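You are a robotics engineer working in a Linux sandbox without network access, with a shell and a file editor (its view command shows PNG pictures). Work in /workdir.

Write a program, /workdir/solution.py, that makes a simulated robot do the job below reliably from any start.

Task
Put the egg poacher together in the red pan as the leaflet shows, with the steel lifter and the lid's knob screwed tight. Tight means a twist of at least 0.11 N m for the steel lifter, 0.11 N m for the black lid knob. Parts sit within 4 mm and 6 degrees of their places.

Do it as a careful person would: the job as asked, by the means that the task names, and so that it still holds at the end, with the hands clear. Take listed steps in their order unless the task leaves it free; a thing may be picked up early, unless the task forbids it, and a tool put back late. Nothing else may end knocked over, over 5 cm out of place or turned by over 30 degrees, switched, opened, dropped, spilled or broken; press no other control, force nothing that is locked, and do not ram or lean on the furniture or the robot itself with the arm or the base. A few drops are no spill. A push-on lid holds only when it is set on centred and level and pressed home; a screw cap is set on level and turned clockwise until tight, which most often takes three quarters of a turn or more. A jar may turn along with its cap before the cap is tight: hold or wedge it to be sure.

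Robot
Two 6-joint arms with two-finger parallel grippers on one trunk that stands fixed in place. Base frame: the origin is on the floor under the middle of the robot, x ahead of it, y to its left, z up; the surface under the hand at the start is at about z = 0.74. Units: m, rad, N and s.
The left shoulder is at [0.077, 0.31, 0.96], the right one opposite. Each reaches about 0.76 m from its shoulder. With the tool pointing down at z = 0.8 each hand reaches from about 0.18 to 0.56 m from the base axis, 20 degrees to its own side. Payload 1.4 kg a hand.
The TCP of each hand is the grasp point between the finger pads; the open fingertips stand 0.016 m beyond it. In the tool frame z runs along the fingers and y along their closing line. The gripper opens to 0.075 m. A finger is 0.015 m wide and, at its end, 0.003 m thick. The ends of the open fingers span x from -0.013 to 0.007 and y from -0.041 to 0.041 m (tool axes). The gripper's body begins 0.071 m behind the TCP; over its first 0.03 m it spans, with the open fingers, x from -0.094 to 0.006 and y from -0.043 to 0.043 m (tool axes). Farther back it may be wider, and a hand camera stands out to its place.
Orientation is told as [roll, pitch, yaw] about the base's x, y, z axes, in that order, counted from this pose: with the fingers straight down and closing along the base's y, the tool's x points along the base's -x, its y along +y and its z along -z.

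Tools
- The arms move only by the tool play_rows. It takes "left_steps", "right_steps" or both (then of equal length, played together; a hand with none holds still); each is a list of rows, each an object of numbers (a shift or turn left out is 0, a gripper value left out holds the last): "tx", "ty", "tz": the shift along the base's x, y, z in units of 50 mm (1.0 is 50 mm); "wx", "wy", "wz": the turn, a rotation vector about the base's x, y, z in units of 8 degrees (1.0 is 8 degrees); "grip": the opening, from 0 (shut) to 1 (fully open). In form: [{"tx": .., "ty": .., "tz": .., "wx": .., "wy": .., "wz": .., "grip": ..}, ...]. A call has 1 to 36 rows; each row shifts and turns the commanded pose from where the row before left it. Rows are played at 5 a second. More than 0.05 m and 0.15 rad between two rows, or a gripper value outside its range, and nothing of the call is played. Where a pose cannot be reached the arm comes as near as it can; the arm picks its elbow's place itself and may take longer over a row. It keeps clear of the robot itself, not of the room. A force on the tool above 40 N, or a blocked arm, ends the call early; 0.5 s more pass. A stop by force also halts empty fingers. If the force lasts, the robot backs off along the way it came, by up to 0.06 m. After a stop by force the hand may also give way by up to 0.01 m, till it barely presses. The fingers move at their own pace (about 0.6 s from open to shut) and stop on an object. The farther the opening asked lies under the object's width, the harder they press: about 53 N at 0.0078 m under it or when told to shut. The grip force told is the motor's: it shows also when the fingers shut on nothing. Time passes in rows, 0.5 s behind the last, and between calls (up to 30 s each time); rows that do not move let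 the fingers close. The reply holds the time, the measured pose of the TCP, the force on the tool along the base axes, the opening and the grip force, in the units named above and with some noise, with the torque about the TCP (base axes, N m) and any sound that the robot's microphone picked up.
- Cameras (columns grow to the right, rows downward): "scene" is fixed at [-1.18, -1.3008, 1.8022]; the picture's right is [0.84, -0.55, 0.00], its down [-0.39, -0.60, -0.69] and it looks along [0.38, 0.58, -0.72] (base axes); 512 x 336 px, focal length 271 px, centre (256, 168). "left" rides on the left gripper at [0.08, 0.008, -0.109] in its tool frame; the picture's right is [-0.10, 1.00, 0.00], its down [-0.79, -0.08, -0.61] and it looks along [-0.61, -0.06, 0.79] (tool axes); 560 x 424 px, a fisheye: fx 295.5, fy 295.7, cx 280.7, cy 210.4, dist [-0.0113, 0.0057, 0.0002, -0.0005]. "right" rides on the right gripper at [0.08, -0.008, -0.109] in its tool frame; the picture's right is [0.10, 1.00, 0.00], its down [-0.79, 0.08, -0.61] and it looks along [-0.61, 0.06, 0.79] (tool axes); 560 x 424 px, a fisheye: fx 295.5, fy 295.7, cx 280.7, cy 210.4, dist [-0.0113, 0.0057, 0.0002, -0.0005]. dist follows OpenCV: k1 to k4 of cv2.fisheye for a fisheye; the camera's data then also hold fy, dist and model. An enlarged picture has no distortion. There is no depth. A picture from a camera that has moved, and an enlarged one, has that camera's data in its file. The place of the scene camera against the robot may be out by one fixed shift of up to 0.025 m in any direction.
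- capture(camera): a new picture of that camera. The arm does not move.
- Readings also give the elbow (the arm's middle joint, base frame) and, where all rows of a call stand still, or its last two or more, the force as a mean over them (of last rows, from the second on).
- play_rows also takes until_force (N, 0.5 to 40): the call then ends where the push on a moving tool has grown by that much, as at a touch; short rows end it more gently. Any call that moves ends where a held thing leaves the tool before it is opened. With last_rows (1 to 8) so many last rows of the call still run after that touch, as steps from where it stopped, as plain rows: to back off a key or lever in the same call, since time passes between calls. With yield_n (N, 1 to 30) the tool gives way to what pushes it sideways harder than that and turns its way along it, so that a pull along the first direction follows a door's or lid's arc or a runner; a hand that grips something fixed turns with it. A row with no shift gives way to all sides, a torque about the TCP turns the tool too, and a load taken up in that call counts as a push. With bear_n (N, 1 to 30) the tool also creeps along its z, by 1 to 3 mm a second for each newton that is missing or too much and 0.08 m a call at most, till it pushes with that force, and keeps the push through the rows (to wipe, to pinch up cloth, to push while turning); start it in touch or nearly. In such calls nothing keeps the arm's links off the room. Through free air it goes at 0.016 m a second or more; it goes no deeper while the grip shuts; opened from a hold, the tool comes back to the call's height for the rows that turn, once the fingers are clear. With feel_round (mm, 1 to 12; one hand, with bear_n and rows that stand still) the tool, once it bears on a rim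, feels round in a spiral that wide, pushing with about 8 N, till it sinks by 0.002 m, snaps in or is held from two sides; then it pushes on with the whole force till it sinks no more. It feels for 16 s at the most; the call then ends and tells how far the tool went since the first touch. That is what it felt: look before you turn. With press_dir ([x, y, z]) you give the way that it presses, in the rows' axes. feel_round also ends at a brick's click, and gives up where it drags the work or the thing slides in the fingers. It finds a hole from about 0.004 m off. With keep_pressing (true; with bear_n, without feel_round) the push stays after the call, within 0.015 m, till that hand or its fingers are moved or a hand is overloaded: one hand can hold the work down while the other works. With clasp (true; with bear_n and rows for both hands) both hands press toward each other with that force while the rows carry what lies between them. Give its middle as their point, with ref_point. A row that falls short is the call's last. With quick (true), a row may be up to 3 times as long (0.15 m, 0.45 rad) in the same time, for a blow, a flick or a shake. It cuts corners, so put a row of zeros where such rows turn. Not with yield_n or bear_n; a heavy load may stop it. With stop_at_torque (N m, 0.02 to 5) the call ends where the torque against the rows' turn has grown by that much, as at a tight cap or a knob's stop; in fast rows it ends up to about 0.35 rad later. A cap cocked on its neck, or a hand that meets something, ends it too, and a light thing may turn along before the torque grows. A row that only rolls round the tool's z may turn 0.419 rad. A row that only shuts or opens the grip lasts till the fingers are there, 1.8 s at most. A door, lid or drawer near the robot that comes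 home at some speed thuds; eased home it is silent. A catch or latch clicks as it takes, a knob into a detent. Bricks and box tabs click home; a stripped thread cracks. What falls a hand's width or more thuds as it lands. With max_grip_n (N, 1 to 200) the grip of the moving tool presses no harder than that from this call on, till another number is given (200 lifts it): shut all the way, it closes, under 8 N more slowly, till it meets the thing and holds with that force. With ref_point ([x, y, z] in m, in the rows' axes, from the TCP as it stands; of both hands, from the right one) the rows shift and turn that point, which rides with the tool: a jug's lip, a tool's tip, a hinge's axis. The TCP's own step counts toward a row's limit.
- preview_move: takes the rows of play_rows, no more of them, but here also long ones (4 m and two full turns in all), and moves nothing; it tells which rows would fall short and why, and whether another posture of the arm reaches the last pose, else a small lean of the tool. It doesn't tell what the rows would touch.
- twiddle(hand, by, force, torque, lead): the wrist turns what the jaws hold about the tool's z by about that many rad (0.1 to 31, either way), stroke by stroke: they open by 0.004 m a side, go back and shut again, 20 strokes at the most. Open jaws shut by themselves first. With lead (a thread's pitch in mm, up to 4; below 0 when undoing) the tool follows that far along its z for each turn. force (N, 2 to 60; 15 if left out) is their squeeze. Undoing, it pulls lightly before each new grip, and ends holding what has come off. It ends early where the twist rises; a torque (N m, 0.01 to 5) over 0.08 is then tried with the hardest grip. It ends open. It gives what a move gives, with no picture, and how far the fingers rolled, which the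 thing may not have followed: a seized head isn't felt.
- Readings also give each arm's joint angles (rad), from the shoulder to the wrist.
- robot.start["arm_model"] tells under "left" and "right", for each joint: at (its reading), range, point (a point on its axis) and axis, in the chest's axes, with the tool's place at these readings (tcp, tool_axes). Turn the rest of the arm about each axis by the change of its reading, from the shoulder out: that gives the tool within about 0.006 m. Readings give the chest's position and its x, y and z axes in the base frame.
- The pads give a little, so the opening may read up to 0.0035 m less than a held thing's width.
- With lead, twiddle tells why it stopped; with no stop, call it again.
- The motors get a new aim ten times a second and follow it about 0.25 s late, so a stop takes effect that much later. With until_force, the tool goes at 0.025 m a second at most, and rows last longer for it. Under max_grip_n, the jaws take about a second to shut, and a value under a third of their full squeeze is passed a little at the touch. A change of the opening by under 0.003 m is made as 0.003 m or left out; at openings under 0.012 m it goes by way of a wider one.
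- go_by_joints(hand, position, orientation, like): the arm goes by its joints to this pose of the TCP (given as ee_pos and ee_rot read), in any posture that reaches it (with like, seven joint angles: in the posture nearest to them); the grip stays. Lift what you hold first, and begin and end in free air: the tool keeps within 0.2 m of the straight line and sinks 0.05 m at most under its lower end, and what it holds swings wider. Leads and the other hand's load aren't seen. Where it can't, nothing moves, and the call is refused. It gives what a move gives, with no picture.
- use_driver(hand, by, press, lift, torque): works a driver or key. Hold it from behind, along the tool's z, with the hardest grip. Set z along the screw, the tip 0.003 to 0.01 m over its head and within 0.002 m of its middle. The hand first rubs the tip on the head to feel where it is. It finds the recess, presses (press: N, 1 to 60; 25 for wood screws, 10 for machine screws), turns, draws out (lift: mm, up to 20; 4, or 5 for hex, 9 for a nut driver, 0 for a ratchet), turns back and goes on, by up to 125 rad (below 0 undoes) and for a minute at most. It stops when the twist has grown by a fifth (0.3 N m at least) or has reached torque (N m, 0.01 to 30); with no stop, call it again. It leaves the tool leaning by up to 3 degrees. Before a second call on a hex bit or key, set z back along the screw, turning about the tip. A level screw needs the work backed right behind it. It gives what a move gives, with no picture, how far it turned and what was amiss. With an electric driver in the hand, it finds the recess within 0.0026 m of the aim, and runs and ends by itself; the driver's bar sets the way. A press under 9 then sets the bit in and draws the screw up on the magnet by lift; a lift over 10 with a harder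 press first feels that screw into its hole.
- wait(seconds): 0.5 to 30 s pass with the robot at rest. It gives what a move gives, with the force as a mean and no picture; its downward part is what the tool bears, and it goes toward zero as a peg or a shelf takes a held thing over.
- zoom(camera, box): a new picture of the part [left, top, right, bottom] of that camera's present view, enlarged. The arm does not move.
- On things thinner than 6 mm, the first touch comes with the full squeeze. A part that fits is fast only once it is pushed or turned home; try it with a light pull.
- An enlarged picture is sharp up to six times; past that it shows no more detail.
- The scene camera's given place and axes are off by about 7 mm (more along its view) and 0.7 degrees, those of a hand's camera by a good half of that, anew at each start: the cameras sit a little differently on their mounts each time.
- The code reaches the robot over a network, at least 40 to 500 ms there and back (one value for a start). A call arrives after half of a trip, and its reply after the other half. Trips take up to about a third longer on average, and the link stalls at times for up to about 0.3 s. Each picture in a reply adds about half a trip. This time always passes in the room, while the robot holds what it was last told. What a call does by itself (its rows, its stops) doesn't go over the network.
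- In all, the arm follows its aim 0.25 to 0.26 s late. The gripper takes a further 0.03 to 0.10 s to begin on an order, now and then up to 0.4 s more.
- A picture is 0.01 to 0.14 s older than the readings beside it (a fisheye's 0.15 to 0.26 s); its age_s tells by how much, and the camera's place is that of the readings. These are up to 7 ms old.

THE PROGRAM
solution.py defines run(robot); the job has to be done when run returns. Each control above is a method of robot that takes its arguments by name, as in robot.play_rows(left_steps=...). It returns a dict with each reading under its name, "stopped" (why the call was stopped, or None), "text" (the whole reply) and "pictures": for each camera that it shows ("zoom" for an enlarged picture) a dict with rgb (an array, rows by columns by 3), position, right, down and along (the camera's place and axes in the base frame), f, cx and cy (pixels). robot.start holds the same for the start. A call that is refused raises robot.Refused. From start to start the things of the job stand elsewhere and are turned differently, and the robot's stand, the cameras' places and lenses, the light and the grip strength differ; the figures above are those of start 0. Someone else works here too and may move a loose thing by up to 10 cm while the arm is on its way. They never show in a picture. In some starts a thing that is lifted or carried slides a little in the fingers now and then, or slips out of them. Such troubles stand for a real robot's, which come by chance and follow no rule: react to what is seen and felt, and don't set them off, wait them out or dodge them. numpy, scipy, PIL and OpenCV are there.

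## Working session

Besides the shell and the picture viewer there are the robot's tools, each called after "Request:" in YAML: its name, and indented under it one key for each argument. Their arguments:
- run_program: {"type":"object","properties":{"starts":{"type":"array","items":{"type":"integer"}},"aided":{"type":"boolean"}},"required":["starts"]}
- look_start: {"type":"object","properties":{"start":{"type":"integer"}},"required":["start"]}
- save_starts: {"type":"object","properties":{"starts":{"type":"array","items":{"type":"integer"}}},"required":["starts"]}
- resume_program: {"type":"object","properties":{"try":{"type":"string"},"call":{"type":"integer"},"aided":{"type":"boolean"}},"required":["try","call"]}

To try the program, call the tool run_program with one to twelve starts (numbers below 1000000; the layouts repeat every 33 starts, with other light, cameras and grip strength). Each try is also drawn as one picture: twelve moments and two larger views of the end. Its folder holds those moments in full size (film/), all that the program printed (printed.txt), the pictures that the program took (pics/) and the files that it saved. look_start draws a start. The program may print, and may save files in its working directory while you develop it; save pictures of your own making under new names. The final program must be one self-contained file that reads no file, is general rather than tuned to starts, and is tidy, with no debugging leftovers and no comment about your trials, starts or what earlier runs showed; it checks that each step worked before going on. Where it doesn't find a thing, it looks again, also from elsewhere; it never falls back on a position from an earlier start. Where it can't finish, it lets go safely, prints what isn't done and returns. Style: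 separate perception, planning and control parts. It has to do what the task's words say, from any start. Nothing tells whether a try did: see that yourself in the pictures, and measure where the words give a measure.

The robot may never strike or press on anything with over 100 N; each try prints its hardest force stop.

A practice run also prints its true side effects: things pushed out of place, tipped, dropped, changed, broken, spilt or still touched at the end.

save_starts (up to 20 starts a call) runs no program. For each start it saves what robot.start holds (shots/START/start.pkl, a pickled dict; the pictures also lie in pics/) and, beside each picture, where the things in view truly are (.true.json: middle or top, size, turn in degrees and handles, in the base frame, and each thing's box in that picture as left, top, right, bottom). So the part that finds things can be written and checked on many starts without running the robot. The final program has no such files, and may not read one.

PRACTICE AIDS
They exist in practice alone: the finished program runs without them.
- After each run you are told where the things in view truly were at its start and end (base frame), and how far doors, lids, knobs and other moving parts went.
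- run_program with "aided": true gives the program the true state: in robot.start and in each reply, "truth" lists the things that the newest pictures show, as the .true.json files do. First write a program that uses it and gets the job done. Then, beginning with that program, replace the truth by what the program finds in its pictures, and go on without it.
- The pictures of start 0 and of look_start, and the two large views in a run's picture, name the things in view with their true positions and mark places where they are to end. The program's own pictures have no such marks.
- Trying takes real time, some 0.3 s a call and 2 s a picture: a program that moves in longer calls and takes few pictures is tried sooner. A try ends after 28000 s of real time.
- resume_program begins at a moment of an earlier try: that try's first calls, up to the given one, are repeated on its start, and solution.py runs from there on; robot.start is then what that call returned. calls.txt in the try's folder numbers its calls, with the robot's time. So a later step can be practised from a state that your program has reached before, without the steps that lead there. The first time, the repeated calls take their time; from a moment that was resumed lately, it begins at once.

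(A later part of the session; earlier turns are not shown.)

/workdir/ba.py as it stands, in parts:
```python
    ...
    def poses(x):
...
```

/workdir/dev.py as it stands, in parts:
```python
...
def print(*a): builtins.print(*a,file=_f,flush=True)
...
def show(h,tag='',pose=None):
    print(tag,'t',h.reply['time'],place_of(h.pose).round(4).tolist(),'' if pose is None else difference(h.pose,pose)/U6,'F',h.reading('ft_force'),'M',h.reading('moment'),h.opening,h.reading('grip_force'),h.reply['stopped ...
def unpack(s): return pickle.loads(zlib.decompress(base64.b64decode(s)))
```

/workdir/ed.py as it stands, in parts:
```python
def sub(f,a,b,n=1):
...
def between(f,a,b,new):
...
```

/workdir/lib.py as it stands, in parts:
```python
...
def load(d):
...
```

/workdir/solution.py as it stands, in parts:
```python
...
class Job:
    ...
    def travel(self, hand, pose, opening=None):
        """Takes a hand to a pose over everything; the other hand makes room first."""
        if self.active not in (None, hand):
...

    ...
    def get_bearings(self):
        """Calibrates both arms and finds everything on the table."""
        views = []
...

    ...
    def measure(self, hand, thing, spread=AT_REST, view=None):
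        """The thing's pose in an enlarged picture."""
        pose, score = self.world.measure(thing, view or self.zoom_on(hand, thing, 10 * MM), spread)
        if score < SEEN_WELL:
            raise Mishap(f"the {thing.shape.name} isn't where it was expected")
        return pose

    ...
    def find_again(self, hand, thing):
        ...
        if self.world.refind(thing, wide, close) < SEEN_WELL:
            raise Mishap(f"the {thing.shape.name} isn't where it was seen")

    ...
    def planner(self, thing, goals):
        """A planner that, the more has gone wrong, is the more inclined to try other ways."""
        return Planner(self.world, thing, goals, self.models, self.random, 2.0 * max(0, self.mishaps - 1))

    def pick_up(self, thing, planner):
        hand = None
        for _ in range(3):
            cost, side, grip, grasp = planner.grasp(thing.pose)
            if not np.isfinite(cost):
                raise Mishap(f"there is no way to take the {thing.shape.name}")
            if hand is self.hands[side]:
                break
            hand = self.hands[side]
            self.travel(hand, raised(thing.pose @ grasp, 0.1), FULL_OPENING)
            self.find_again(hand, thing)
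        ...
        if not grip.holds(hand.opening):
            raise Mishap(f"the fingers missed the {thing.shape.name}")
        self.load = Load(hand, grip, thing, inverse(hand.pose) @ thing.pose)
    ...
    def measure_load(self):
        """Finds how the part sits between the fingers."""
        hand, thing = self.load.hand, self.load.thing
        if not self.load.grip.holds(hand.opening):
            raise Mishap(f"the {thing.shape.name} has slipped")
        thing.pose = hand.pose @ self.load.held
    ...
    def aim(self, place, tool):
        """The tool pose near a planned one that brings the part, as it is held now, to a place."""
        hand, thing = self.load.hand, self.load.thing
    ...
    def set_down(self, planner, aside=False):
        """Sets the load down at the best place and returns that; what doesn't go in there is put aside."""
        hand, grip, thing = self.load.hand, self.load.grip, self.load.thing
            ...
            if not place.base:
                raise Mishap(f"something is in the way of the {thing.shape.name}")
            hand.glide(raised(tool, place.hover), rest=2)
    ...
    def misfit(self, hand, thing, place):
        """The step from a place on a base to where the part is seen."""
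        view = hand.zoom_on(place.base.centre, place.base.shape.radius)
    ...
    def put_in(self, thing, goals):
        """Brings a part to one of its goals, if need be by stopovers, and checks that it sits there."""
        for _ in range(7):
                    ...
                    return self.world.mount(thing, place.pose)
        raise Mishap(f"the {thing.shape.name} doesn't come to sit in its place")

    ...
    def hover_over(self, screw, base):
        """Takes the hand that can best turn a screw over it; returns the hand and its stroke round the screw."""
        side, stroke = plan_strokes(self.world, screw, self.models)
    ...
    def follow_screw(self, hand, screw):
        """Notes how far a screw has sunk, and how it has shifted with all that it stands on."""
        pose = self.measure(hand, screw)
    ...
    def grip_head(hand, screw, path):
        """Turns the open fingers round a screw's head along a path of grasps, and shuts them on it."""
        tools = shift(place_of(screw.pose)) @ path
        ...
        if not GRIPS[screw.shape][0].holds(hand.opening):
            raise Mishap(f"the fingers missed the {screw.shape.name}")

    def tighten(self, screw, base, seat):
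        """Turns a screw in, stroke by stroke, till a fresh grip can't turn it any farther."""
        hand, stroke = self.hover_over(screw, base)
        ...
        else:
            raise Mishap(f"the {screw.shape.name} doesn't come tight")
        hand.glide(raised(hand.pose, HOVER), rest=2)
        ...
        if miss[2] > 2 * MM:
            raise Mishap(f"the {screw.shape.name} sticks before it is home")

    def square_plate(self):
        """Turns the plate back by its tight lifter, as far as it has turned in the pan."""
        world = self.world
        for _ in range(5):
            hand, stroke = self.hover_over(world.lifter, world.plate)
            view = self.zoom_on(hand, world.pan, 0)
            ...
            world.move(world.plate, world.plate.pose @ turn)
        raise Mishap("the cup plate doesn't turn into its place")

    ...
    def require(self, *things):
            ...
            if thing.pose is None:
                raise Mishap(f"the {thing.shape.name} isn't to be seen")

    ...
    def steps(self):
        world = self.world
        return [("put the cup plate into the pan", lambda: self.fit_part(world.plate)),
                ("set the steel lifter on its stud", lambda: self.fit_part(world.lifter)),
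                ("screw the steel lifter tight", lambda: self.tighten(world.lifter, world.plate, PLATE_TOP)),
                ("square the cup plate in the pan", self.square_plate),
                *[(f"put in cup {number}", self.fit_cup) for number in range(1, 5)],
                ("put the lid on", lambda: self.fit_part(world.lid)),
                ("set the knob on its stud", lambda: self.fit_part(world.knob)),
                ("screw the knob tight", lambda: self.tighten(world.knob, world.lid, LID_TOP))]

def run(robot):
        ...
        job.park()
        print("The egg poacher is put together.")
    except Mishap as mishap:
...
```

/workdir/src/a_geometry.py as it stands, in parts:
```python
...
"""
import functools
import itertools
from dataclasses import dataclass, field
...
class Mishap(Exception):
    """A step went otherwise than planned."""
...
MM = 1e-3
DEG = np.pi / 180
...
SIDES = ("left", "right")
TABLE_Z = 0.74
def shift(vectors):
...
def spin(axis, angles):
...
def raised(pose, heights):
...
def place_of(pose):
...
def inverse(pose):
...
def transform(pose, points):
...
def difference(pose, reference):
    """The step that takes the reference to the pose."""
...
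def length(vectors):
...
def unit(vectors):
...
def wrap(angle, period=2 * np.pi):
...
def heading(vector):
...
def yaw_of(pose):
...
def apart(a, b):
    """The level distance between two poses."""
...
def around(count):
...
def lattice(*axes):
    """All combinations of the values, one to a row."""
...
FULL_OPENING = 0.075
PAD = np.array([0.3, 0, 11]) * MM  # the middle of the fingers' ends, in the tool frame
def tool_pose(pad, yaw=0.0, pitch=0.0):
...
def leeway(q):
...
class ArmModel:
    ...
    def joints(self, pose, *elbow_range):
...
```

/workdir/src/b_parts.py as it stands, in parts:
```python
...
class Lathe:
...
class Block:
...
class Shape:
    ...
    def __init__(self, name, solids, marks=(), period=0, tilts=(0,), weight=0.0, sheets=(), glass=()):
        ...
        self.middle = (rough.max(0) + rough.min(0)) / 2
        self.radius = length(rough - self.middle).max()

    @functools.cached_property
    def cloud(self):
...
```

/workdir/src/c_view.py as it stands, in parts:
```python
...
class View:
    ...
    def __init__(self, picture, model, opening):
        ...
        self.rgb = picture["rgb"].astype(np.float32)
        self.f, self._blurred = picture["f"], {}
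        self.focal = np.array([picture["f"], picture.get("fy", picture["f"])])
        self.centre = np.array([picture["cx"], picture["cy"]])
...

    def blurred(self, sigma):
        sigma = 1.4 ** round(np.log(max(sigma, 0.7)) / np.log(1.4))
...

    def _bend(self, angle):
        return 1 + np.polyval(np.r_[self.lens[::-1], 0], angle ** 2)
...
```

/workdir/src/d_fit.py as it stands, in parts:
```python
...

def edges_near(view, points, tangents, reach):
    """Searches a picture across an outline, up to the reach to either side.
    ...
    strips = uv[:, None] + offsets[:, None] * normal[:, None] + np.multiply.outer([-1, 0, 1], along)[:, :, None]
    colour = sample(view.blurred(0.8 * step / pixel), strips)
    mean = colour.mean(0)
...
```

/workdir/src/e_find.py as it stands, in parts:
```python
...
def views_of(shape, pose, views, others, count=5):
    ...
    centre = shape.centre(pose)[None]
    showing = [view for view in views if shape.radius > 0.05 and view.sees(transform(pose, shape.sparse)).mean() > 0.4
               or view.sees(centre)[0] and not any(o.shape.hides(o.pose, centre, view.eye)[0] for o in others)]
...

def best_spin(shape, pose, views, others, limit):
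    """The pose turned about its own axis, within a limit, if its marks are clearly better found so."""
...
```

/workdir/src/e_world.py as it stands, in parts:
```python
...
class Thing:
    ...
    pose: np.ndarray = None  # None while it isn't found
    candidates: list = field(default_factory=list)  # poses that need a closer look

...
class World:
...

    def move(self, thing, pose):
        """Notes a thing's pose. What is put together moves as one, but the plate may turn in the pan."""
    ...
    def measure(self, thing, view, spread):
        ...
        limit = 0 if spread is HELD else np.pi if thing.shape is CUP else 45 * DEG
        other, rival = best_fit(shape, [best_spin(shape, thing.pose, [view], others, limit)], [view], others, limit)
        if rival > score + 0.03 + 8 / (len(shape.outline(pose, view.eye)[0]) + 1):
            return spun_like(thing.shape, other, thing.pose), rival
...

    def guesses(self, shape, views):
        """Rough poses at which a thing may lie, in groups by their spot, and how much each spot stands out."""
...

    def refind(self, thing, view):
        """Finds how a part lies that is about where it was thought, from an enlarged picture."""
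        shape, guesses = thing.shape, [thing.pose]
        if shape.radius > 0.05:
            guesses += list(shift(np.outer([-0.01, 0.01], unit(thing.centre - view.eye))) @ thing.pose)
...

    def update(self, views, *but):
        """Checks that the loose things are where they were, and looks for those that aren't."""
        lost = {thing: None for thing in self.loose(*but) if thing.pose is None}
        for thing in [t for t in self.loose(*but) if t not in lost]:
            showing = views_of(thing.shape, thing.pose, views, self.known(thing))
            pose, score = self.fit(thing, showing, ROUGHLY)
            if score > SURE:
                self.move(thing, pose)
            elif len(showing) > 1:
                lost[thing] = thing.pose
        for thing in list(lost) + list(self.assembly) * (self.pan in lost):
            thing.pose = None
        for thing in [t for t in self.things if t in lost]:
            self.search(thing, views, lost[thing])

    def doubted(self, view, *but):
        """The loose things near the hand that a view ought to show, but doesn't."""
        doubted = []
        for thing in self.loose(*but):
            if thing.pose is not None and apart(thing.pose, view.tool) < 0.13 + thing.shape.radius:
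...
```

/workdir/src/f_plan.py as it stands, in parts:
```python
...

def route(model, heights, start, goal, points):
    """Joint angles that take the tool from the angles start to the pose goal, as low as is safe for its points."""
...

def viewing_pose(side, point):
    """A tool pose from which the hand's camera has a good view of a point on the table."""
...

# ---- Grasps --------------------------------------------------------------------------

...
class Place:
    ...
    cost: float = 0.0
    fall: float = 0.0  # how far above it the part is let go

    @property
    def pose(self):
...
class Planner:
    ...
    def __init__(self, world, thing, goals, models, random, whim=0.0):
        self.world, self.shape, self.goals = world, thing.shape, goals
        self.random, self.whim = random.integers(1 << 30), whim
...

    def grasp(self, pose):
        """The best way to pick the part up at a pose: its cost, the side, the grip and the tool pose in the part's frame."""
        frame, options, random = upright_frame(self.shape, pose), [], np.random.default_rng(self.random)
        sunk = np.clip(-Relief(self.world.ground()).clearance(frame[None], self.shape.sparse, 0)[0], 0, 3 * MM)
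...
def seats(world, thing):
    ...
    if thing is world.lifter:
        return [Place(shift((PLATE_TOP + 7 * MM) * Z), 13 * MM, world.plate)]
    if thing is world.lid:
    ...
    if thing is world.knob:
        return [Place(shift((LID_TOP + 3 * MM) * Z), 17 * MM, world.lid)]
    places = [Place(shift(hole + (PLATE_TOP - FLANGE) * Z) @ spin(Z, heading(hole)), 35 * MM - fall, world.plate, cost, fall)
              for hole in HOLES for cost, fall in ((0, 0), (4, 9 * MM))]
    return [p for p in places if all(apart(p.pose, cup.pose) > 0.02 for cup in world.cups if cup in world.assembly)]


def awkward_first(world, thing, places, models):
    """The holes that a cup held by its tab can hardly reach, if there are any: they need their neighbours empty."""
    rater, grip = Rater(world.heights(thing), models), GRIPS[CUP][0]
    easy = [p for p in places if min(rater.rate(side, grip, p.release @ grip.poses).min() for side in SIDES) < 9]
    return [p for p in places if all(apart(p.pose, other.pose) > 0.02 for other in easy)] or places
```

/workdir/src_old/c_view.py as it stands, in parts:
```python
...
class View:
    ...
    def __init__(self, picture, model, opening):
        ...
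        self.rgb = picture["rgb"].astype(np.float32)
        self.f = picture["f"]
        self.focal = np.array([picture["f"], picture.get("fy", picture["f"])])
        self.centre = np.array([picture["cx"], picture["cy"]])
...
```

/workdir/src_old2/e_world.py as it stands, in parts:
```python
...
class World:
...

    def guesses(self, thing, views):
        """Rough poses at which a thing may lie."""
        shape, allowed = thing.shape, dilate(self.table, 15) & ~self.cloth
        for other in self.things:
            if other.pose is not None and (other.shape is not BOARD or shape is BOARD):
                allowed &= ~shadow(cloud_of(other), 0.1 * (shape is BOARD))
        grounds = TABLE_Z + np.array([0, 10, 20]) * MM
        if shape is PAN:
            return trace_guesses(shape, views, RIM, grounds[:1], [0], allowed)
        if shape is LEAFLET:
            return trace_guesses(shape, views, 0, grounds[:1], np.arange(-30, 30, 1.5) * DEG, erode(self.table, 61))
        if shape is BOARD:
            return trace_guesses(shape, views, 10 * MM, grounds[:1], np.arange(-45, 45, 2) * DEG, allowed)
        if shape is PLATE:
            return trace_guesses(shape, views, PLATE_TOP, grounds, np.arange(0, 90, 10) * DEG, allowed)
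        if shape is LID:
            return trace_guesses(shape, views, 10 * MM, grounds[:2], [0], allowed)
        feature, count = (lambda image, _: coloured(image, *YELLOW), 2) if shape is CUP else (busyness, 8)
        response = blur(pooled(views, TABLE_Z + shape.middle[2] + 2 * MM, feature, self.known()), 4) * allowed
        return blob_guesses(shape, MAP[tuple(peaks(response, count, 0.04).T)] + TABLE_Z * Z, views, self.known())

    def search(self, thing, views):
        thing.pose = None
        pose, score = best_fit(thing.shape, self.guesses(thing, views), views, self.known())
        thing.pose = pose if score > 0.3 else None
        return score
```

View /workdir/v/a.png

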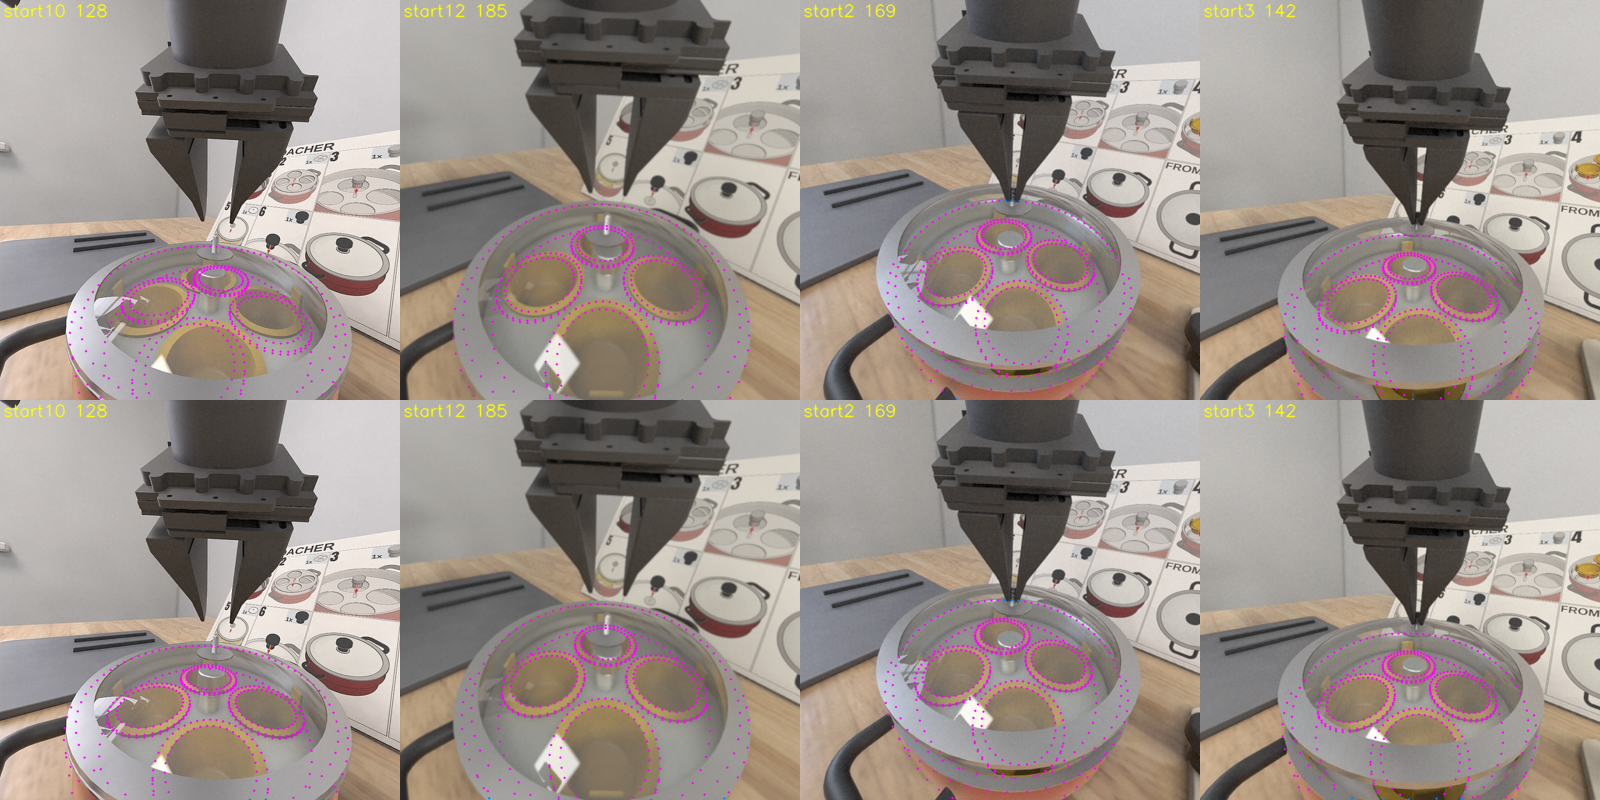

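```bash
cd /workdir; cat > /tmp/e9.py <<'EOF'
from ed import *
sub('src/a_geometry.py','import functools\n','import contextlib\nimport functools\n')
# ---- view: bounded cache, discounting of known edges
between('src/c_view.py','    def blurred(','    @functools.cached_property','')
sub('src/c_view.py','        self.f, self._blurred = picture["f"], {}\n','        self.f = picture["f"]\n')
sub('src/d_fit.py','''def edges_near(''','''@functools.lru_cache(maxsize=24)
def softened(view, level):
    return blur(view.rgb, 1.4 ** level)


def edges_near(''')
sub('src/d_fit.py','view.blurred(0.8 * step / pixel)','softened(view, round(np.log(max(0.8 * step / pixel, 0.7)) / np.log(1.4)))')
sub('src/c_view.py','''    def _bend(''','''    def discount(self, things):
        """Takes the outlines of known things out of the picture's edges."""
        for thing in things:
            points, tangents = thing.shape.outline(thing.pose, self.eye)
            dashes = self.project(points[:, None] + np.array([[-5 * MM], [5 * MM]]) * tangents[:, None])
            cv2.polylines(self.edges, np.int32(np.rint(dashes)), False, (0, 0), 4)

    def _bend(''')
# ---- tumbled search
sub('src/e_find.py','''def best_spin(''','''def fall_guesses(shape, spot, heights, views):
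    """The poses that best match the pictures' edges, of a thing that leans anyhow on whatever is round a spot."""
    steps, found = np.arange(-84, 85, 4 if shape.large else 3), []
    offsets = lattice(steps, steps, [0]) * MM
    heights, (rows, columns) = cv2.dilate(heights, np.ones((3, 3))), map_cells(spot + offsets)
    spacing, steepest = (5, 40) if shape.large else (22.5, 180)
    for lean in np.arange(0, steepest + 1, spacing) * DEG:
        for turn in spin(Z, around(1 + int(360 * np.sin(lean) / spacing))) @ spin(Y, lean):
            pose = shape.resting(spot, turn)
            points = transform(pose, shape.sparse[::7])
            across = np.rint((points - spot)[:, :2] / MAP_STEP).astype(int)
            below = heights.take((rows[:, None] + across[:, 0]) * MAP.shape[1] + columns[:, None] + across[:, 1], mode="clip")
            offsets[:, 2] = (below - points[:, 2]).max(1) - 1 * MM
            found += scan(shape, pose, views, offsets)
    return best_of(found, 20)


def slide_guesses(pose, tool):
    """The poses that a held thing may have slid or swung to between the fingers."""
    pads, slides = tool @ shift(PAD), lattice(np.arange(-45, 46, 15) * DEG, (0, 6 * MM))
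    return list(shift(np.outer(-slides[:, 1], Z)) @ pads @ spin(Y, slides[:, 0]) @ inverse(pads) @ pose)


def best_spin(''')
sub('src/b_parts.py','''        self.radius = length(rough - self.middle).max()
''','''        self.radius = length(rough - self.middle).max()
        self.large = self.radius > 0.06
''')
sub('src/e_find.py','shape.radius > 0.05 and','shape.large and')
sub('src/e_world.py','if shape.radius > 0.05:','if shape.large:')
# ---- world
sub('src/e_world.py','''    candidates: list''','''    former: np.ndarray = None  # where it was before it got lost
    candidates: list''')
sub('src/e_world.py','''    def move(self''','''    def lose(self, thing, former):
        thing.former = former
        for member in self.assembly if thing is self.pan else [thing]:
            member.pose = None

    def move(self''')
sub('src/e_world.py','''        other, rival = best_fit(shape, [best_spin(shape, thing.pose, [view], others, limit)], [view], others, limit)
''','''        guesses = [best_spin(shape, thing.pose, [view], others, limit)]
        if spread is HELD and score < SURE:
            guesses = slide_guesses(thing.pose, view.tool)
        other, rival = best_fit(shape, guesses, [view], others, limit)
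''')
between('src/e_world.py','    def guesses(','    def refind','''    def guesses(self, thing, views):
        """Rough poses at which a thing may lie, in groups by their spot, and how much each spot stands out."""
        shape, free, grounds = thing.shape, self.free_for(thing.shape), TABLE_Z + np.array([0, 10, 20]) * MM
        traces = {PAN: (RIM, grounds[:1], [0], free),
                  LEAFLET: (0, grounds[:1], np.arange(-30, 30, 1.5) * DEG, erode(self.table, 61)),
                  BOARD: (10 * MM, grounds[:1], np.arange(-45, 45, 2) * DEG, free),
                  PLATE: (PLATE_TOP, grounds, np.arange(0, 90, 10) * DEG, free),
                  LID: (10 * MM, grounds[:2], [0], free)}
        if thing.former is not None:
            yield [thing.former], 1
        if shape in traces:
            yield trace_guesses(shape, views, *traces[shape]), 1
        else:
            feature, count = (yellowish, 2) if shape is CUP else (busyness, 6)
            response = blur(pooled(views, TABLE_Z + shape.middle[2] + 2 * MM, feature, self.known()), 4) * free
            for i, j in peaks(response, count, 0.04):
                spot = MAP[i, j] + TABLE_Z * Z
                showing = views_of(shape, shape.resting(spot, np.eye(4)), views, self.known())
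                yield spot_guesses(shape, spot, showing), response[i, j] / response.max()
        if thing.former is not None and thing is not self.pan:
            spot, showing = shape.centre(thing.former), views_of(shape, thing.former, views, (), count=4)
            for view in showing:
                view.discount([other for other in self.things if other.pose is not None])
            yield fall_guesses(shape, np.r_[spot[:2], TABLE_Z + 0.03], self.heights(), showing), 1

    def search(self, thing, views):
        """Looks for a thing where it was and all over the table; unless it is sure, the candidates are kept."""
        found = []
        for guesses, weight in self.guesses(thing, views):
            pose, score = best_fit(thing.shape, guesses, views, self.known())
            found += [(score + 0.2 * weight, pose)] * int(score > 0.25)
            if score > SURE + 0.1:
                break
        thing.candidates = [] if any(merit > SURE + 0.15 for merit, _ in found) else best_of(found, 5)
        for pose in best_of(found, 1):
            self.move(thing, pose if thing.former is None or thing is not self.pan else spun_like(PAN, pose, thing.former))
        return max([merit for merit, _ in found], default=0)

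''')
between('src/e_world.py','    def update(','    def doubted','''    def update(self, views, *but):
        """Checks that the loose things are where they were, and looks for those that aren't."""
        missing, doubtful = [thing for thing in self.loose(*but) if thing.pose is None], []
        for thing in missing:
            self.search(thing, views)
        for thing in self.loose(*but, *missing):
            showing = views_of(thing.shape, thing.pose, views, self.known(thing))
            pose, score = self.fit(thing, showing, ROUGHLY)
            if score > SURE:
                self.move(thing, pose)
            elif len(showing) > 1:
                doubtful.append(thing)
        for thing in doubtful:
            self.lose(thing, thing.pose)
        for thing in self.loose(*but):
            if thing in doubtful or doubtful and thing.pose is None:
                self.search(thing, views)

''')
# ---- planning
between('src/f_plan.py','def viewing_pose(','# ---- Grasps','''def plan_view(world, thing, models, lenses, random):
    """The side and the tool pose from which a hand's camera has a good view of the whole of a thing."""
    points, relief, options = transform(thing.pose, thing.shape.sparse[::9]), Relief(world.heights()), []
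    yaw, pitch, distance, row = lattice(np.arange(-120, 121, 15) * DEG, np.arange(-20, 51, 10) * DEG,
                                        (0.2, 0.25, 0.3), (-0.4, -0.2, 0)).T
    for side, lens in lenses.items():
        model, turns = models[side], tool_pose(0 * Z, yaw, pitch)
        cameras = turns @ model.mount
        sight = np.einsum("nij,nj->ni", cameras[:, :3, :3], unit(Z + np.outer(row, Y)))
        tools = shift(thing.centre - sight * distance[:, None] - place_of(cameras)) @ turns
        q, shown = model.joints(tools), lens.sees(transform(lens.tool @ inverse(tools), points)).mean(1)
        cost = 20 * (1 - shown) + 8 * distance + 6 * (np.arccos(-sight[:, 2]) - 20 * DEG) ** 2 + strain(q) \\
            + 0.4 * random.random(len(q))
        hand = np.r_[finger_points(FULL_OPENING), body_points(FULL_OPENING)]
        cost[(leeway(q) < 0.1) | (q[:, 2] < 0.8) | (tools[:, 0, 3] < 0.22)
             | (relief.clearance(tools, hand, 20 * MM) < 30 * MM)] = np.inf
        options.append((cost.min(), side, tools[cost.argmin()]))
    cost, side, tool = min(options, key=lambda option: option[0])
    if not np.isfinite(cost):
        raise Mishap(f"no camera gets near the {thing.shape.name}")
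    return side, tool


''')
sub('src/f_plan.py','''def route(''','''def strain(q):
    """A cost for joint angles that are awkward for the arm."""
    return 25 * (np.clip(q[:, 2], 1.2, 2.4) - q[:, 2]) ** 2 + q[:, 4] ** 2 + 0.3 * q[:, 5] ** 2


def route(''')
sub('src/f_plan.py','''        cost = 25 * (np.clip(q[:, 2], 1.2, 2.4) - q[:, 2]) ** 2 + q[:, 4] ** 2 + 0.3 * q[:, 5] ** 2 + grip.cost \\
            + 4 * (1 + poses[:, 2, 2]) + 8 * poses[:, 2, 1] ** 2''','''        cost = strain(q) + grip.cost + 4 * (1 + poses[:, 2, 2]) + 8 * poses[:, 2, 1] ** 2''')
sub('src/f_plan.py','''    fall: float = 0.0  # how far above it the part is let go
''','''    fall: float = 0.0  # how far above it the part is let go
    thread: float = 0.0  # how far down the part is screwed from there
''')
sub('src/f_plan.py','13 * MM, world.plate)]','13 * MM, world.plate, thread=7 * MM)]')
sub('src/f_plan.py','17 * MM, world.lid)]','17 * MM, world.lid, thread=3 * MM)]')
sub('src/f_plan.py','''    places = [Place(shift(hole + (PLATE_TOP - FLANGE) * Z) @ spin(Z, heading(hole)), 35 * MM - fall, world.plate, cost, fall)
              for hole in HOLES for cost, fall in ((0, 0), (4, 9 * MM))]
    return [p for p in places if all(apart(p.pose, cup.pose) > 0.02 for cup in world.cups if cup in world.assembly)]
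''','''    places = [Place(shift(hole + (PLATE_TOP - FLANGE) * Z) @ spin(Z, heading(hole)), 35 * MM - fall, world.plate, cost, fall)
              for hole in HOLES for cost, fall in ((0, 0), (4, 9 * MM))]
    taken = [cup.pose for cup in world.cups if cup in world.assembly and cup is not thing]
    return [place for place in places if all(apart(place.pose, pose) > 0.02 for pose in taken)]
''')
sub('src/f_plan.py','self.world, self.shape, self.goals = world, thing.shape, goals','self.world, self.thing, self.shape, self.goals = world, thing, thing.shape, goals')
between('src/f_plan.py','    def grasp(self, pose):','        frame, options','''    def grasp(self):
        """The best way to pick the part up: its cost, the side, the grip and the tool pose in the part's frame."""
        pose = self.thing.pose
''')
EOF
PYTHONPATH=. python3 /tmp/e9.py
cat > src/h_job.py <<'EOF'


# ======================================================================================
# The job
# ======================================================================================

# Poses of the left hand, mirrored for the right: the pads' place, and yaw and pitch in degrees.
PARKED = (0.28, 0.44, 0.99, 10, 10)
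VIEWPOINTS = ((0.36, 0.5, 0.97, 20, 10), (0.555, 0.42, 0.91, 15, 30), (0.525, 0.1, 0.91, -25, 25),
              (0.36, 0.1, 0.97, -100, 10), (0.36, 0.1, 0.97, -30, 10), (0.36, 0.1, 0.97, 40, 10),
              (0.35, 0.2, 0.91, 70, 25), (0.35, 0.2, 0.91, 70, -20), (0.355, 0.2, 0.89, 0, 30),
              (0.25, 0.28, 0.99, 0, -5))
DESCENT = np.array([HOVER, 14 * MM, 1 * MM])  # the heights at which the hand rests on its way to a grasp
PRESS = 10  # N, keeps the plate or the lid from turning along with its screw
TWIST = 0.18  # N m, well above the 0.11 N m that count as tight
MISHAPS_ALLOWED = 7  # in a row
ATTEMPTS_ALLOWED = 45  # at all steps together


def mirrored(side, x, y, z, yaw, pitch):
    sign = 1 if side == "left" else -1
    return tool_pose((x, sign * y, z), sign * yaw * DEG, pitch * DEG)


@dataclass
class Load:
    hand: Hand
    grip: Grip
    thing: Thing
    held: np.ndarray  # the thing's pose in the tool frame

    @property
    def pose(self):
        return self.hand.pose @ self.held


class Job:
    def __init__(self, robot):
        self.hands = {side: Hand(robot, side) for side in SIDES}
        self.world, self.load, self.active = World(), None, None
        self.random, self.mishaps = np.random.default_rng(0), 0
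        self.calibrated, self.squared, self.cups_checked, self.tight = False, False, False, set()

    @property
    def models(self):
        return {side: hand.model for side, hand in self.hands.items()}

    def carried(self, hand):
        return [self.load.thing] if self.load and self.load.hand is hand else []

    # ---- Moving and looking ----------------------------------------------------------

    def travel(self, hand, pose, opening=None):
        """Takes a hand to a pose over everything; the other hand makes room first."""
        if self.active not in (None, hand):
            self.park()
        self.active, carried = hand, self.carried(hand)
        points = [finger_points(hand.opening), finger_points(FULL_OPENING), body_points(FULL_OPENING)]
        points += [transform(self.load.held, thing.shape.sparse) for thing in carried]
        path = route(hand.model, self.world.heights(*carried), hand.q, pose, np.vstack(points))
        hand.follow(path, pace=0.025 if carried else 0.04, opening=opening, rest=2)
        for thing in carried:
            thing.pose = self.load.pose

    def park(self):
        if self.active:
            self.travel(self.active, mirrored(self.active.side, *PARKED))
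            self.active = None

    def survey(self):
        """Pictures of the table from all round by the hands that are free; after a mishap, from elsewhere."""
        views = []
        for side, hand in reversed(self.hands.items()):
            if not self.carried(hand):
                for viewpoint in VIEWPOINTS:
                    change = self.random.uniform((0, -0.03, 0, -20, 0), (0.02, 0.03, 0.02, 20, 5))
                    self.travel(hand, mirrored(side, *viewpoint + change * (self.mishaps > 0)), FULL_OPENING)
                    views.append(hand.capture())
                balance(views[-len(VIEWPOINTS):])
        self.park()
        return views

    def get_bearings(self):
        """Calibrates both arms and finds everything on the table."""
        views = self.survey()
        models, misfit = calibrate(views, self.models)
        if misfit > 2 * MM:
            raise Mishap("the pictures don't agree well enough to calibrate the cameras")
        for side, hand in self.hands.items():
            hand.model = models[side]
        self.world.map_all(views)
        self.calibrated = True
        self.inspect_candidates()

    def look_at(self, thing):
        """Takes a free hand to where its camera shows a thing well, and returns that hand."""
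        lenses = {side: hand.lens for side, hand in self.hands.items() if not self.carried(hand)}
        side, tool = plan_view(self.world, thing, self.models, lenses, self.random)
        self.travel(self.hands[side], tool, FULL_OPENING)
        return self.hands[side]

    def inspect_candidates(self):
        """Takes a closer look at the things that a survey left in doubt."""
        for thing in self.world.loose():
            while thing.candidates:
                self.world.move(thing, thing.candidates.pop(0))
                if self.world.refind(thing, self.zoom_on(self.look_at(thing), thing, 25 * MM)) > SEEN_WELL + 0.06:
                    thing.candidates = []
                else:
                    self.world.lose(thing, thing.former)

    @staticmethod
    def zoom_on(hand, thing, margin):
        return hand.zoom_on(thing.centre, thing.shape.radius + margin)

    def measure(self, hand, thing, spread=AT_REST, view=None):
        """The thing's pose in an enlarged picture."""
        pose, score = self.world.measure(thing, view or self.zoom_on(hand, thing, 10 * MM), spread)
        if score < SEEN_WELL:
            raise Mishap(f"the {thing.shape.name} isn't where it was expected")
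        return pose

    def check_surroundings(self, hand, *but):
        """Makes sure that nothing near the hand has been moved."""
        for thing in self.world.doubted(hand.capture(), *but):
            self.world.move(thing, self.measure(hand, thing))

    # ---- Picking up and setting down -------------------------------------------------

    def planner(self, thing, goals):
        """A planner that, the more has gone wrong, is the more inclined to try other ways."""
        return Planner(self.world, thing, goals, self.models, self.random, 2.0 * max(0, self.mishaps - 1))

    def pick_up(self, planner):
        """Looks at a part from above the planned grasp, plans anew for how it is seen to lie, and takes it."""
        hand, thing = None, planner.thing
        for _ in range(3):
            cost, side, grip, grasp = planner.grasp()
            if not np.isfinite(cost):
                raise Mishap(f"there is no way to take the {thing.shape.name}")
            if hand is self.hands[side]:
                break
            hand = self.hands[side]
            self.travel(hand, raised(thing.pose @ grasp, 0.1), FULL_OPENING)
            self.check_surroundings(hand, thing)
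            if self.world.refind(thing, self.zoom_on(hand, thing, 20 * MM)) < SEEN_WELL:
                raise Mishap(f"the {thing.shape.name} isn't where it was seen")
        else:
            grasp = inverse(thing.pose) @ spun_like(thing.shape, thing.pose, thing.pose) @ grasp
        self.travel(hand, backed_off(thing.pose @ grasp, HOVER), grip.opening)
        thing.pose = self.measure(hand, thing)
        tool = thing.pose @ grasp
        hand.approach([backed_off(tool, distance) for distance in DESCENT])
        hand.squeeze(grip.force)
        if not grip.holds(hand.opening):
            raise Mishap(f"the fingers missed the {thing.shape.name}")
        self.load = Load(hand, grip, thing, inverse(hand.pose) @ thing.pose)
        hand.bear(thing.shape.weight)
        hand.glide(backed_off(tool, HOVER), rest=2)
        self.measure_load()

    def measure_load(self):
        """Finds how the part sits between the fingers."""
        hand, thing = self.load.hand, self.load.thing
        if not self.load.grip.holds(hand.opening):
            raise Mishap(f"the {thing.shape.name} has slipped")
        thing.pose = self.load.pose
        thing.pose = self.measure(hand, thing, HELD)
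        self.load.held = inverse(hand.pose) @ thing.pose

    def aim(self, place, tool):
        """The tool pose near a planned one that brings the part, as it is held now, to a place."""
        hand, thing = self.load.hand, self.load.thing
        self.measure_load()
        if place.base:
            self.world.move(place.base, self.measure(hand, place.base))
        return spun_like(thing.shape, place.release, tool @ self.load.held) @ inverse(self.load.held)

    def set_down(self, planner, aside=False):
        """Sets the load down at the best place and returns that; what doesn't go in there is put aside."""
        hand, thing = self.load.hand, self.load.thing
        place, tool = planner.placing(hand.side, self.load.grip, self.load.held, aside)
        self.travel(hand, raised(tool, place.hover + 10 * MM))
        self.check_surroundings(hand, thing)
        for offset in np.array([(0, 0), (0, 0), (1, 0), (-1, 0), (0, 1), (0, -1)]) * 1.3 * MM:
            hand.glide(raised(tool, place.hover), rest=2)
            tool = self.aim(place, tool)
            target = shift(spin(Z, heading(tool[:3, 0]))[:3, :2] @ offset) @ tool
            hand.approach(raised(target, np.linspace(place.hover, 2 * MM, 3)), within=0.35 * MM)
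            if place.fall or hand.touch_down(target) < (3.5 if place.base else 8) * MM:
                self.release(spun_like(thing.shape, place.pose, self.load.pose))
                return place
            hand.bear(thing.shape.weight)
        if not place.base:
            raise Mishap(f"something is in the way of the {thing.shape.name}")
        hand.glide(raised(tool, place.hover), rest=2)
        return self.set_down(planner, aside=True)

    def release(self, pose):
        """Opens the hand and takes it up from the part, which is left at a pose."""
        load, self.load = self.load, None
        load.thing.pose = pose
        load.hand.open_to(load.grip.opening)
        load.hand.glide(backed_off(load.hand.pose, HOVER), rest=2)

    def let_go(self):
        """Sets the load down by touch alone: on free ground if there is some in reach, or else right below."""
        hand, thing = self.load.hand, self.load.thing
        with contextlib.suppress(Mishap):
            _, tool = self.planner(thing, []).placing(hand.side, self.load.grip, self.load.held)
            self.travel(hand, raised(tool, HOVER))
        gap = Relief(self.world.heights(thing)).clearance(self.load.pose[None], thing.shape.sparse, 0)[0]
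        with contextlib.suppress(Mishap):
            hand.touch_down(raised(hand.pose, -gap))
        self.release(self.load.pose)

    def misfit(self, hand, thing, place):
        """The step from a place on a base to where the part is seen."""
        view = self.zoom_on(hand, place.base, 0)
        self.world.move(place.base, self.measure(hand, place.base, view=view))
        thing.pose = self.measure(hand, thing, view=view if thing.shape.large else None)
        return difference(thing.pose, spun_like(thing.shape, place.pose, thing.pose))

    def sits(self, hand, thing, place):
        """Whether a part is seen to sit in its place; if so, it is noted as put in."""
        miss = self.misfit(hand, thing, place)
        sunk = np.clip(miss[2], -place.thread, 0)
        if length(miss[:3] - sunk * Z) > (4.5 if thing.shape is LID else 3.2) * MM or length(miss[3:]) > 4.5 * DEG:
            return False
        self.world.mount(thing, raised(place.pose, sunk))
        return True

    def put_in(self, planner):
        """Brings a part to one of its goals, if need be by stopovers, and checks that it sits there."""
        thing = planner.thing
        nearest = min(planner.goals, key=lambda place: apart(place.pose, thing.pose))
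        if not self.load and apart(nearest.pose, thing.pose) < 8 * MM and self.sits(self.look_at(thing), thing, nearest):
            return
        for _ in range(7):
            if not self.load:
                self.pick_up(planner)
            hand, place = self.load.hand, self.set_down(planner)
            if place in planner.goals and self.sits(hand, thing, place):
                return
        raise Mishap(f"the {thing.shape.name} doesn't come to sit in its place")

    # ---- Screwing --------------------------------------------------------------------

    def hover_over(self, screw, base):
        """Takes the hand that can best turn a screw over it; returns the hand and its stroke round the screw."""
        side, stroke = plan_strokes(self.world, screw, self.models)
        hand, above = self.hands[side], raised(stroke[len(stroke) // 2], HOVER)
        self.travel(hand, shift(place_of(screw.pose)) @ above, GRIPS[screw.shape][0].opening)
        self.world.move(base, self.measure(hand, base))
        self.follow_screw(hand, screw)
        return hand, stroke

    def follow_screw(self, hand, screw):
        """Notes how far a screw has sunk, and how it has shifted with all that it stands on."""
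        pose = self.measure(hand, screw)
        self.world.mount(screw, raised(screw.pose, pose[2, 3] - screw.pose[2, 3]))
        self.world.move(screw, pose)

    @staticmethod
    def grip_head(hand, screw, path):
        """Turns the open fingers round a screw's head along a path of grasps, and shuts them on it."""
        tools = shift(place_of(screw.pose)) @ path
        if hand.pose[2, 3] > tools[0, 2, 3] + HOVER / 2:
            hand.approach(raised(tools[0], DESCENT))
        if len(tools) > 1:
            hand.follow(np.r_[[hand.q], hand.model.joints(tools)])
            hand.settle(tools[-1], within=0.8 * MM)
        hand.squeeze(200)
        if not GRIPS[screw.shape][0].holds(hand.opening):
            raise Mishap(f"the fingers missed the {screw.shape.name}")

    def tighten(self, screw):
        """Turns a screw in, stroke by stroke, till a fresh grip can't turn it any farther."""
        seat, = seats(self.world, screw)
        hand, stroke = self.hover_over(screw, seat.base)
        reached = len(stroke) // 2
        for count in range(1, int(9 * 2 * np.pi / STROKE_STEP / len(stroke)) + 2):
            self.grip_head(hand, screw, stroke[reached::-1])
            start = hand.pose
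            hand.bear(-PRESS)
            free = hand.follow(hand.model.joints(shift(place_of(screw.pose)) @ stroke), rest=2, stop_at_torque=TWIST)
            turned = np.pi / 2 - wrap(yaw_of(hand.pose) - yaw_of(start) + np.pi / 2)
            hand.bear(0.0)
            hand.open_to(GRIPS[screw.shape][0].opening)
            reached = int(np.clip(round(turned / STROKE_STEP), 0, len(stroke) - 1))
            if not free and turned < 20 * DEG:
                break
            if count % 3 == 0:
                self.follow_screw(hand, screw)
        else:
            raise Mishap(f"the {screw.shape.name} doesn't come tight")
        hand.glide(raised(hand.pose, HOVER), rest=2)
        if self.misfit(hand, screw, seat)[2] + seat.thread > 2 * MM:
            raise Mishap(f"the {screw.shape.name} sticks before it is home")
        self.world.mount(screw, raised(seat.pose, -seat.thread))
        self.tight.add(screw)

    def square_plate(self):
        """Turns the plate back by its tight lifter, as far as it has turned in the pan.

        Returns the hand that has last looked at the pan, and the pan's pose as that saw it.
        """
        world = self.world
        for _ in range(5):
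            hand = self.look_at(world.pan)
            view = self.zoom_on(hand, world.pan, 5 * MM)
            pan = self.measure(hand, world.pan, view=view)
            world.move(world.pan, pan)
            world.move(world.plate, self.measure(hand, world.plate, view=view))
            skew = wrap(yaw_of(world.plate.pose) - yaw_of(pan), PLATE.period)
            if abs(skew) < (2.5 if self.squared else 1.5) * DEG:
                self.squared = True
                return hand, pan
            hand, stroke = self.hover_over(world.lifter, world.plate)
            half, axis = len(stroke) // 2, shift(place_of(world.lifter.pose))
            self.grip_head(hand, world.lifter, stroke[half:half + 1])
            turn = spin(Z, np.clip(-skew, -half * STROKE_STEP, half * STROKE_STEP))
            hand.approach([axis @ turn @ inverse(axis) @ hand.pose], within=1 * MM)
            hand.open_to(GRIPS[LIFTER][0].opening)
            hand.glide(raised(hand.pose, HOVER))
            world.move(world.plate, world.plate.pose @ turn)
        raise Mishap("the cup plate doesn't turn into its place")

    # ---- The steps -------------------------------------------------------------------

    def require(self, *things):
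        for thing in things:
            if thing.pose is None:
                raise Mishap(f"the {thing.shape.name} isn't to be seen")

    def fit_part(self, thing):
        self.require(thing)
        self.put_in(self.planner(thing, seats(self.world, thing)))

    def fit_cup(self):
        """Puts in a cup that lies in the way on the pan, or else the one that is easiest to bring to a free hole."""
        world = self.world
        cups = [self.load.thing] if self.load else [cup for cup in world.cups if cup not in world.assembly]
        self.require(*cups)
        in_the_way = [cup for cup in cups if length((cup.centre - world.pan.centre)[:2]) < 0.1]
        goals = seats(world, cups[0]) if in_the_way else awkward_first(world, cups[0], self.models)
        self.put_in(min((self.planner(cup, goals) for cup in in_the_way or cups), key=lambda p: p.grasp()[0]))

    def check_cups(self):
        """Looks over the plate and all cups before the lid covers them; a cup that is off has to go in again."""
        world = self.world
        hand, pan = self.square_plate()
        seen = {}
        for cup in world.cups:
            del world.assembly[cup]
            place = min(seats(world, cup), key=lambda seat: apart(seat.pose, cup.pose))
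            seen[cup] = self.measure(hand, cup)
            miss = difference(seen[cup], place.pose)
            if length(miss[:3]) > 3.5 * MM or length(miss[3:]) > 5 * DEG:
                cup.pose = seen[cup]
                return
            world.mount(cup, place.pose)
        world.move(world.pan, pan)
        for cup, pose in seen.items():
            world.mount(cup, pose)
        self.cups_checked = True

    def to_do(self):
        """The steps that are still to be taken, in the leaflet's order: each one's name and method."""
        world, fitted, call = self.world, self.world.assembly, functools.partial
        steps = [(self.calibrated, "find the parts", self.get_bearings),
                 (world.plate in fitted, "put the cup plate into the pan", call(self.fit_part, world.plate)),
                 (world.lifter in fitted, "set the steel lifter on its stud", call(self.fit_part, world.lifter)),
                 (world.lifter in self.tight, "screw the steel lifter tight", call(self.tighten, world.lifter)),
                 (self.squared, "square the cup plate in the pan", self.square_plate),
                 *[(cup in fitted, "put a cup in", self.fit_cup) for cup in world.cups],
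                 (self.cups_checked, "check the cups", self.check_cups),
                 (world.lid in fitted, "put the lid on", call(self.fit_part, world.lid)),
                 (world.knob in fitted, "set the knob on its stud", call(self.fit_part, world.knob)),
                 (world.knob in self.tight, "screw the knob tight", call(self.tighten, world.knob))]
        return [(name, method) for done, name, method in steps if not done]

    def get_clear(self, keep_load):
        """Takes the hands away from whatever they were at; a part that has left the fingers counts as lost."""
        hand = self.load.hand if self.load else self.active
        if hand:
            hand.step([], rest=2)
            if self.load and not self.load.grip.holds(hand.opening):
                self.world.lose(self.load.thing, self.load.pose)
                self.load = None
            if not self.load:
                hand.bear(0.0)
                hand.open_to(hand.opening + 14 * MM * (hand.reading("grip_force") > 3))
            if hand is self.active:
                hand.glide(backed_off(hand.pose, 0.05))
        if self.load and not keep_load:
            self.let_go()
        self.park()

    def recover(self):
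        """After a mishap: gets the hands clear and looks over the table anew."""
        self.get_clear(keep_load=self.mishaps < 2)
        if self.calibrated:
            for screw in {self.world.lifter, self.world.knob} - self.tight:
                self.world.assembly.pop(screw, None)
            self.world.update(self.survey(), *[self.load.thing] if self.load else [])
            self.inspect_candidates()

    def take_step(self):
        """Takes the next step; unless it has been looked for several times in vain, nothing may be missing."""
        if self.mishaps:
            self.recover()
        if self.calibrated:
            self.require(*self.world.loose() if self.mishaps < 3 else [self.world.pan])
        self.to_do()[0][1]()

    def work(self):
        for _ in range(ATTEMPTS_ALLOWED):
            if not self.to_do() or self.mishaps > MISHAPS_ALLOWED:
                return
            try:
                self.take_step()
                self.mishaps = 0
            except Mishap as mishap:
                print(f"Mishap: {mishap}.")
                self.mishaps += 1


def run(robot):
    job = Job(robot)
    try:
        job.work()
    finally:
        with contextlib.suppress(Mishap):
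            job.get_clear(keep_load=False)
        left = [name for name, _ in job.to_do()]
        print(f"Not done: {'; '.join(left)}." if left else "The egg poacher is put together.")
EOF
cat > /tmp/e10.py <<'EOF'
from ed import *
sub('src/f_plan.py','''def awkward_first(world, thing, places, models):
    """The holes that a cup held by its tab can hardly reach, if there are any: they need their neighbours empty."""
    rater, grip = Rater(world.heights(thing), models), GRIPS[CUP][0]
''','''def awkward_first(world, cup, models):
    """The holes that a cup held by its tab can hardly reach, if there are any: they need their neighbours empty."""
    places, rater, grip = seats(world, cup), Rater(world.heights(cup), models), GRIPS[CUP][0]
''')
sub('src/h_job.py','''        for _ in range(3):
            cost, side, grip, grasp = planner.grasp()
''','''        for look in range(4):
            cost, side, grip, grasp = planner.grasp()
''')
sub('src/h_job.py','''            if hand is self.hands[side]:
                break
            hand = self.hands[side]
''','''            hand, looked = self.hands[side], hand
            if hand is looked or look == 3:
                break
''')
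sub('src/h_job.py','''        else:
            grasp = inverse(thing.pose) @ spun_like(thing.shape, thing.pose, thing.pose) @ grasp
''','')
EOF
PYTHONPATH=. python3 /tmp/e10.py; python3 -c "import lib"
```

```text
(no output)
```

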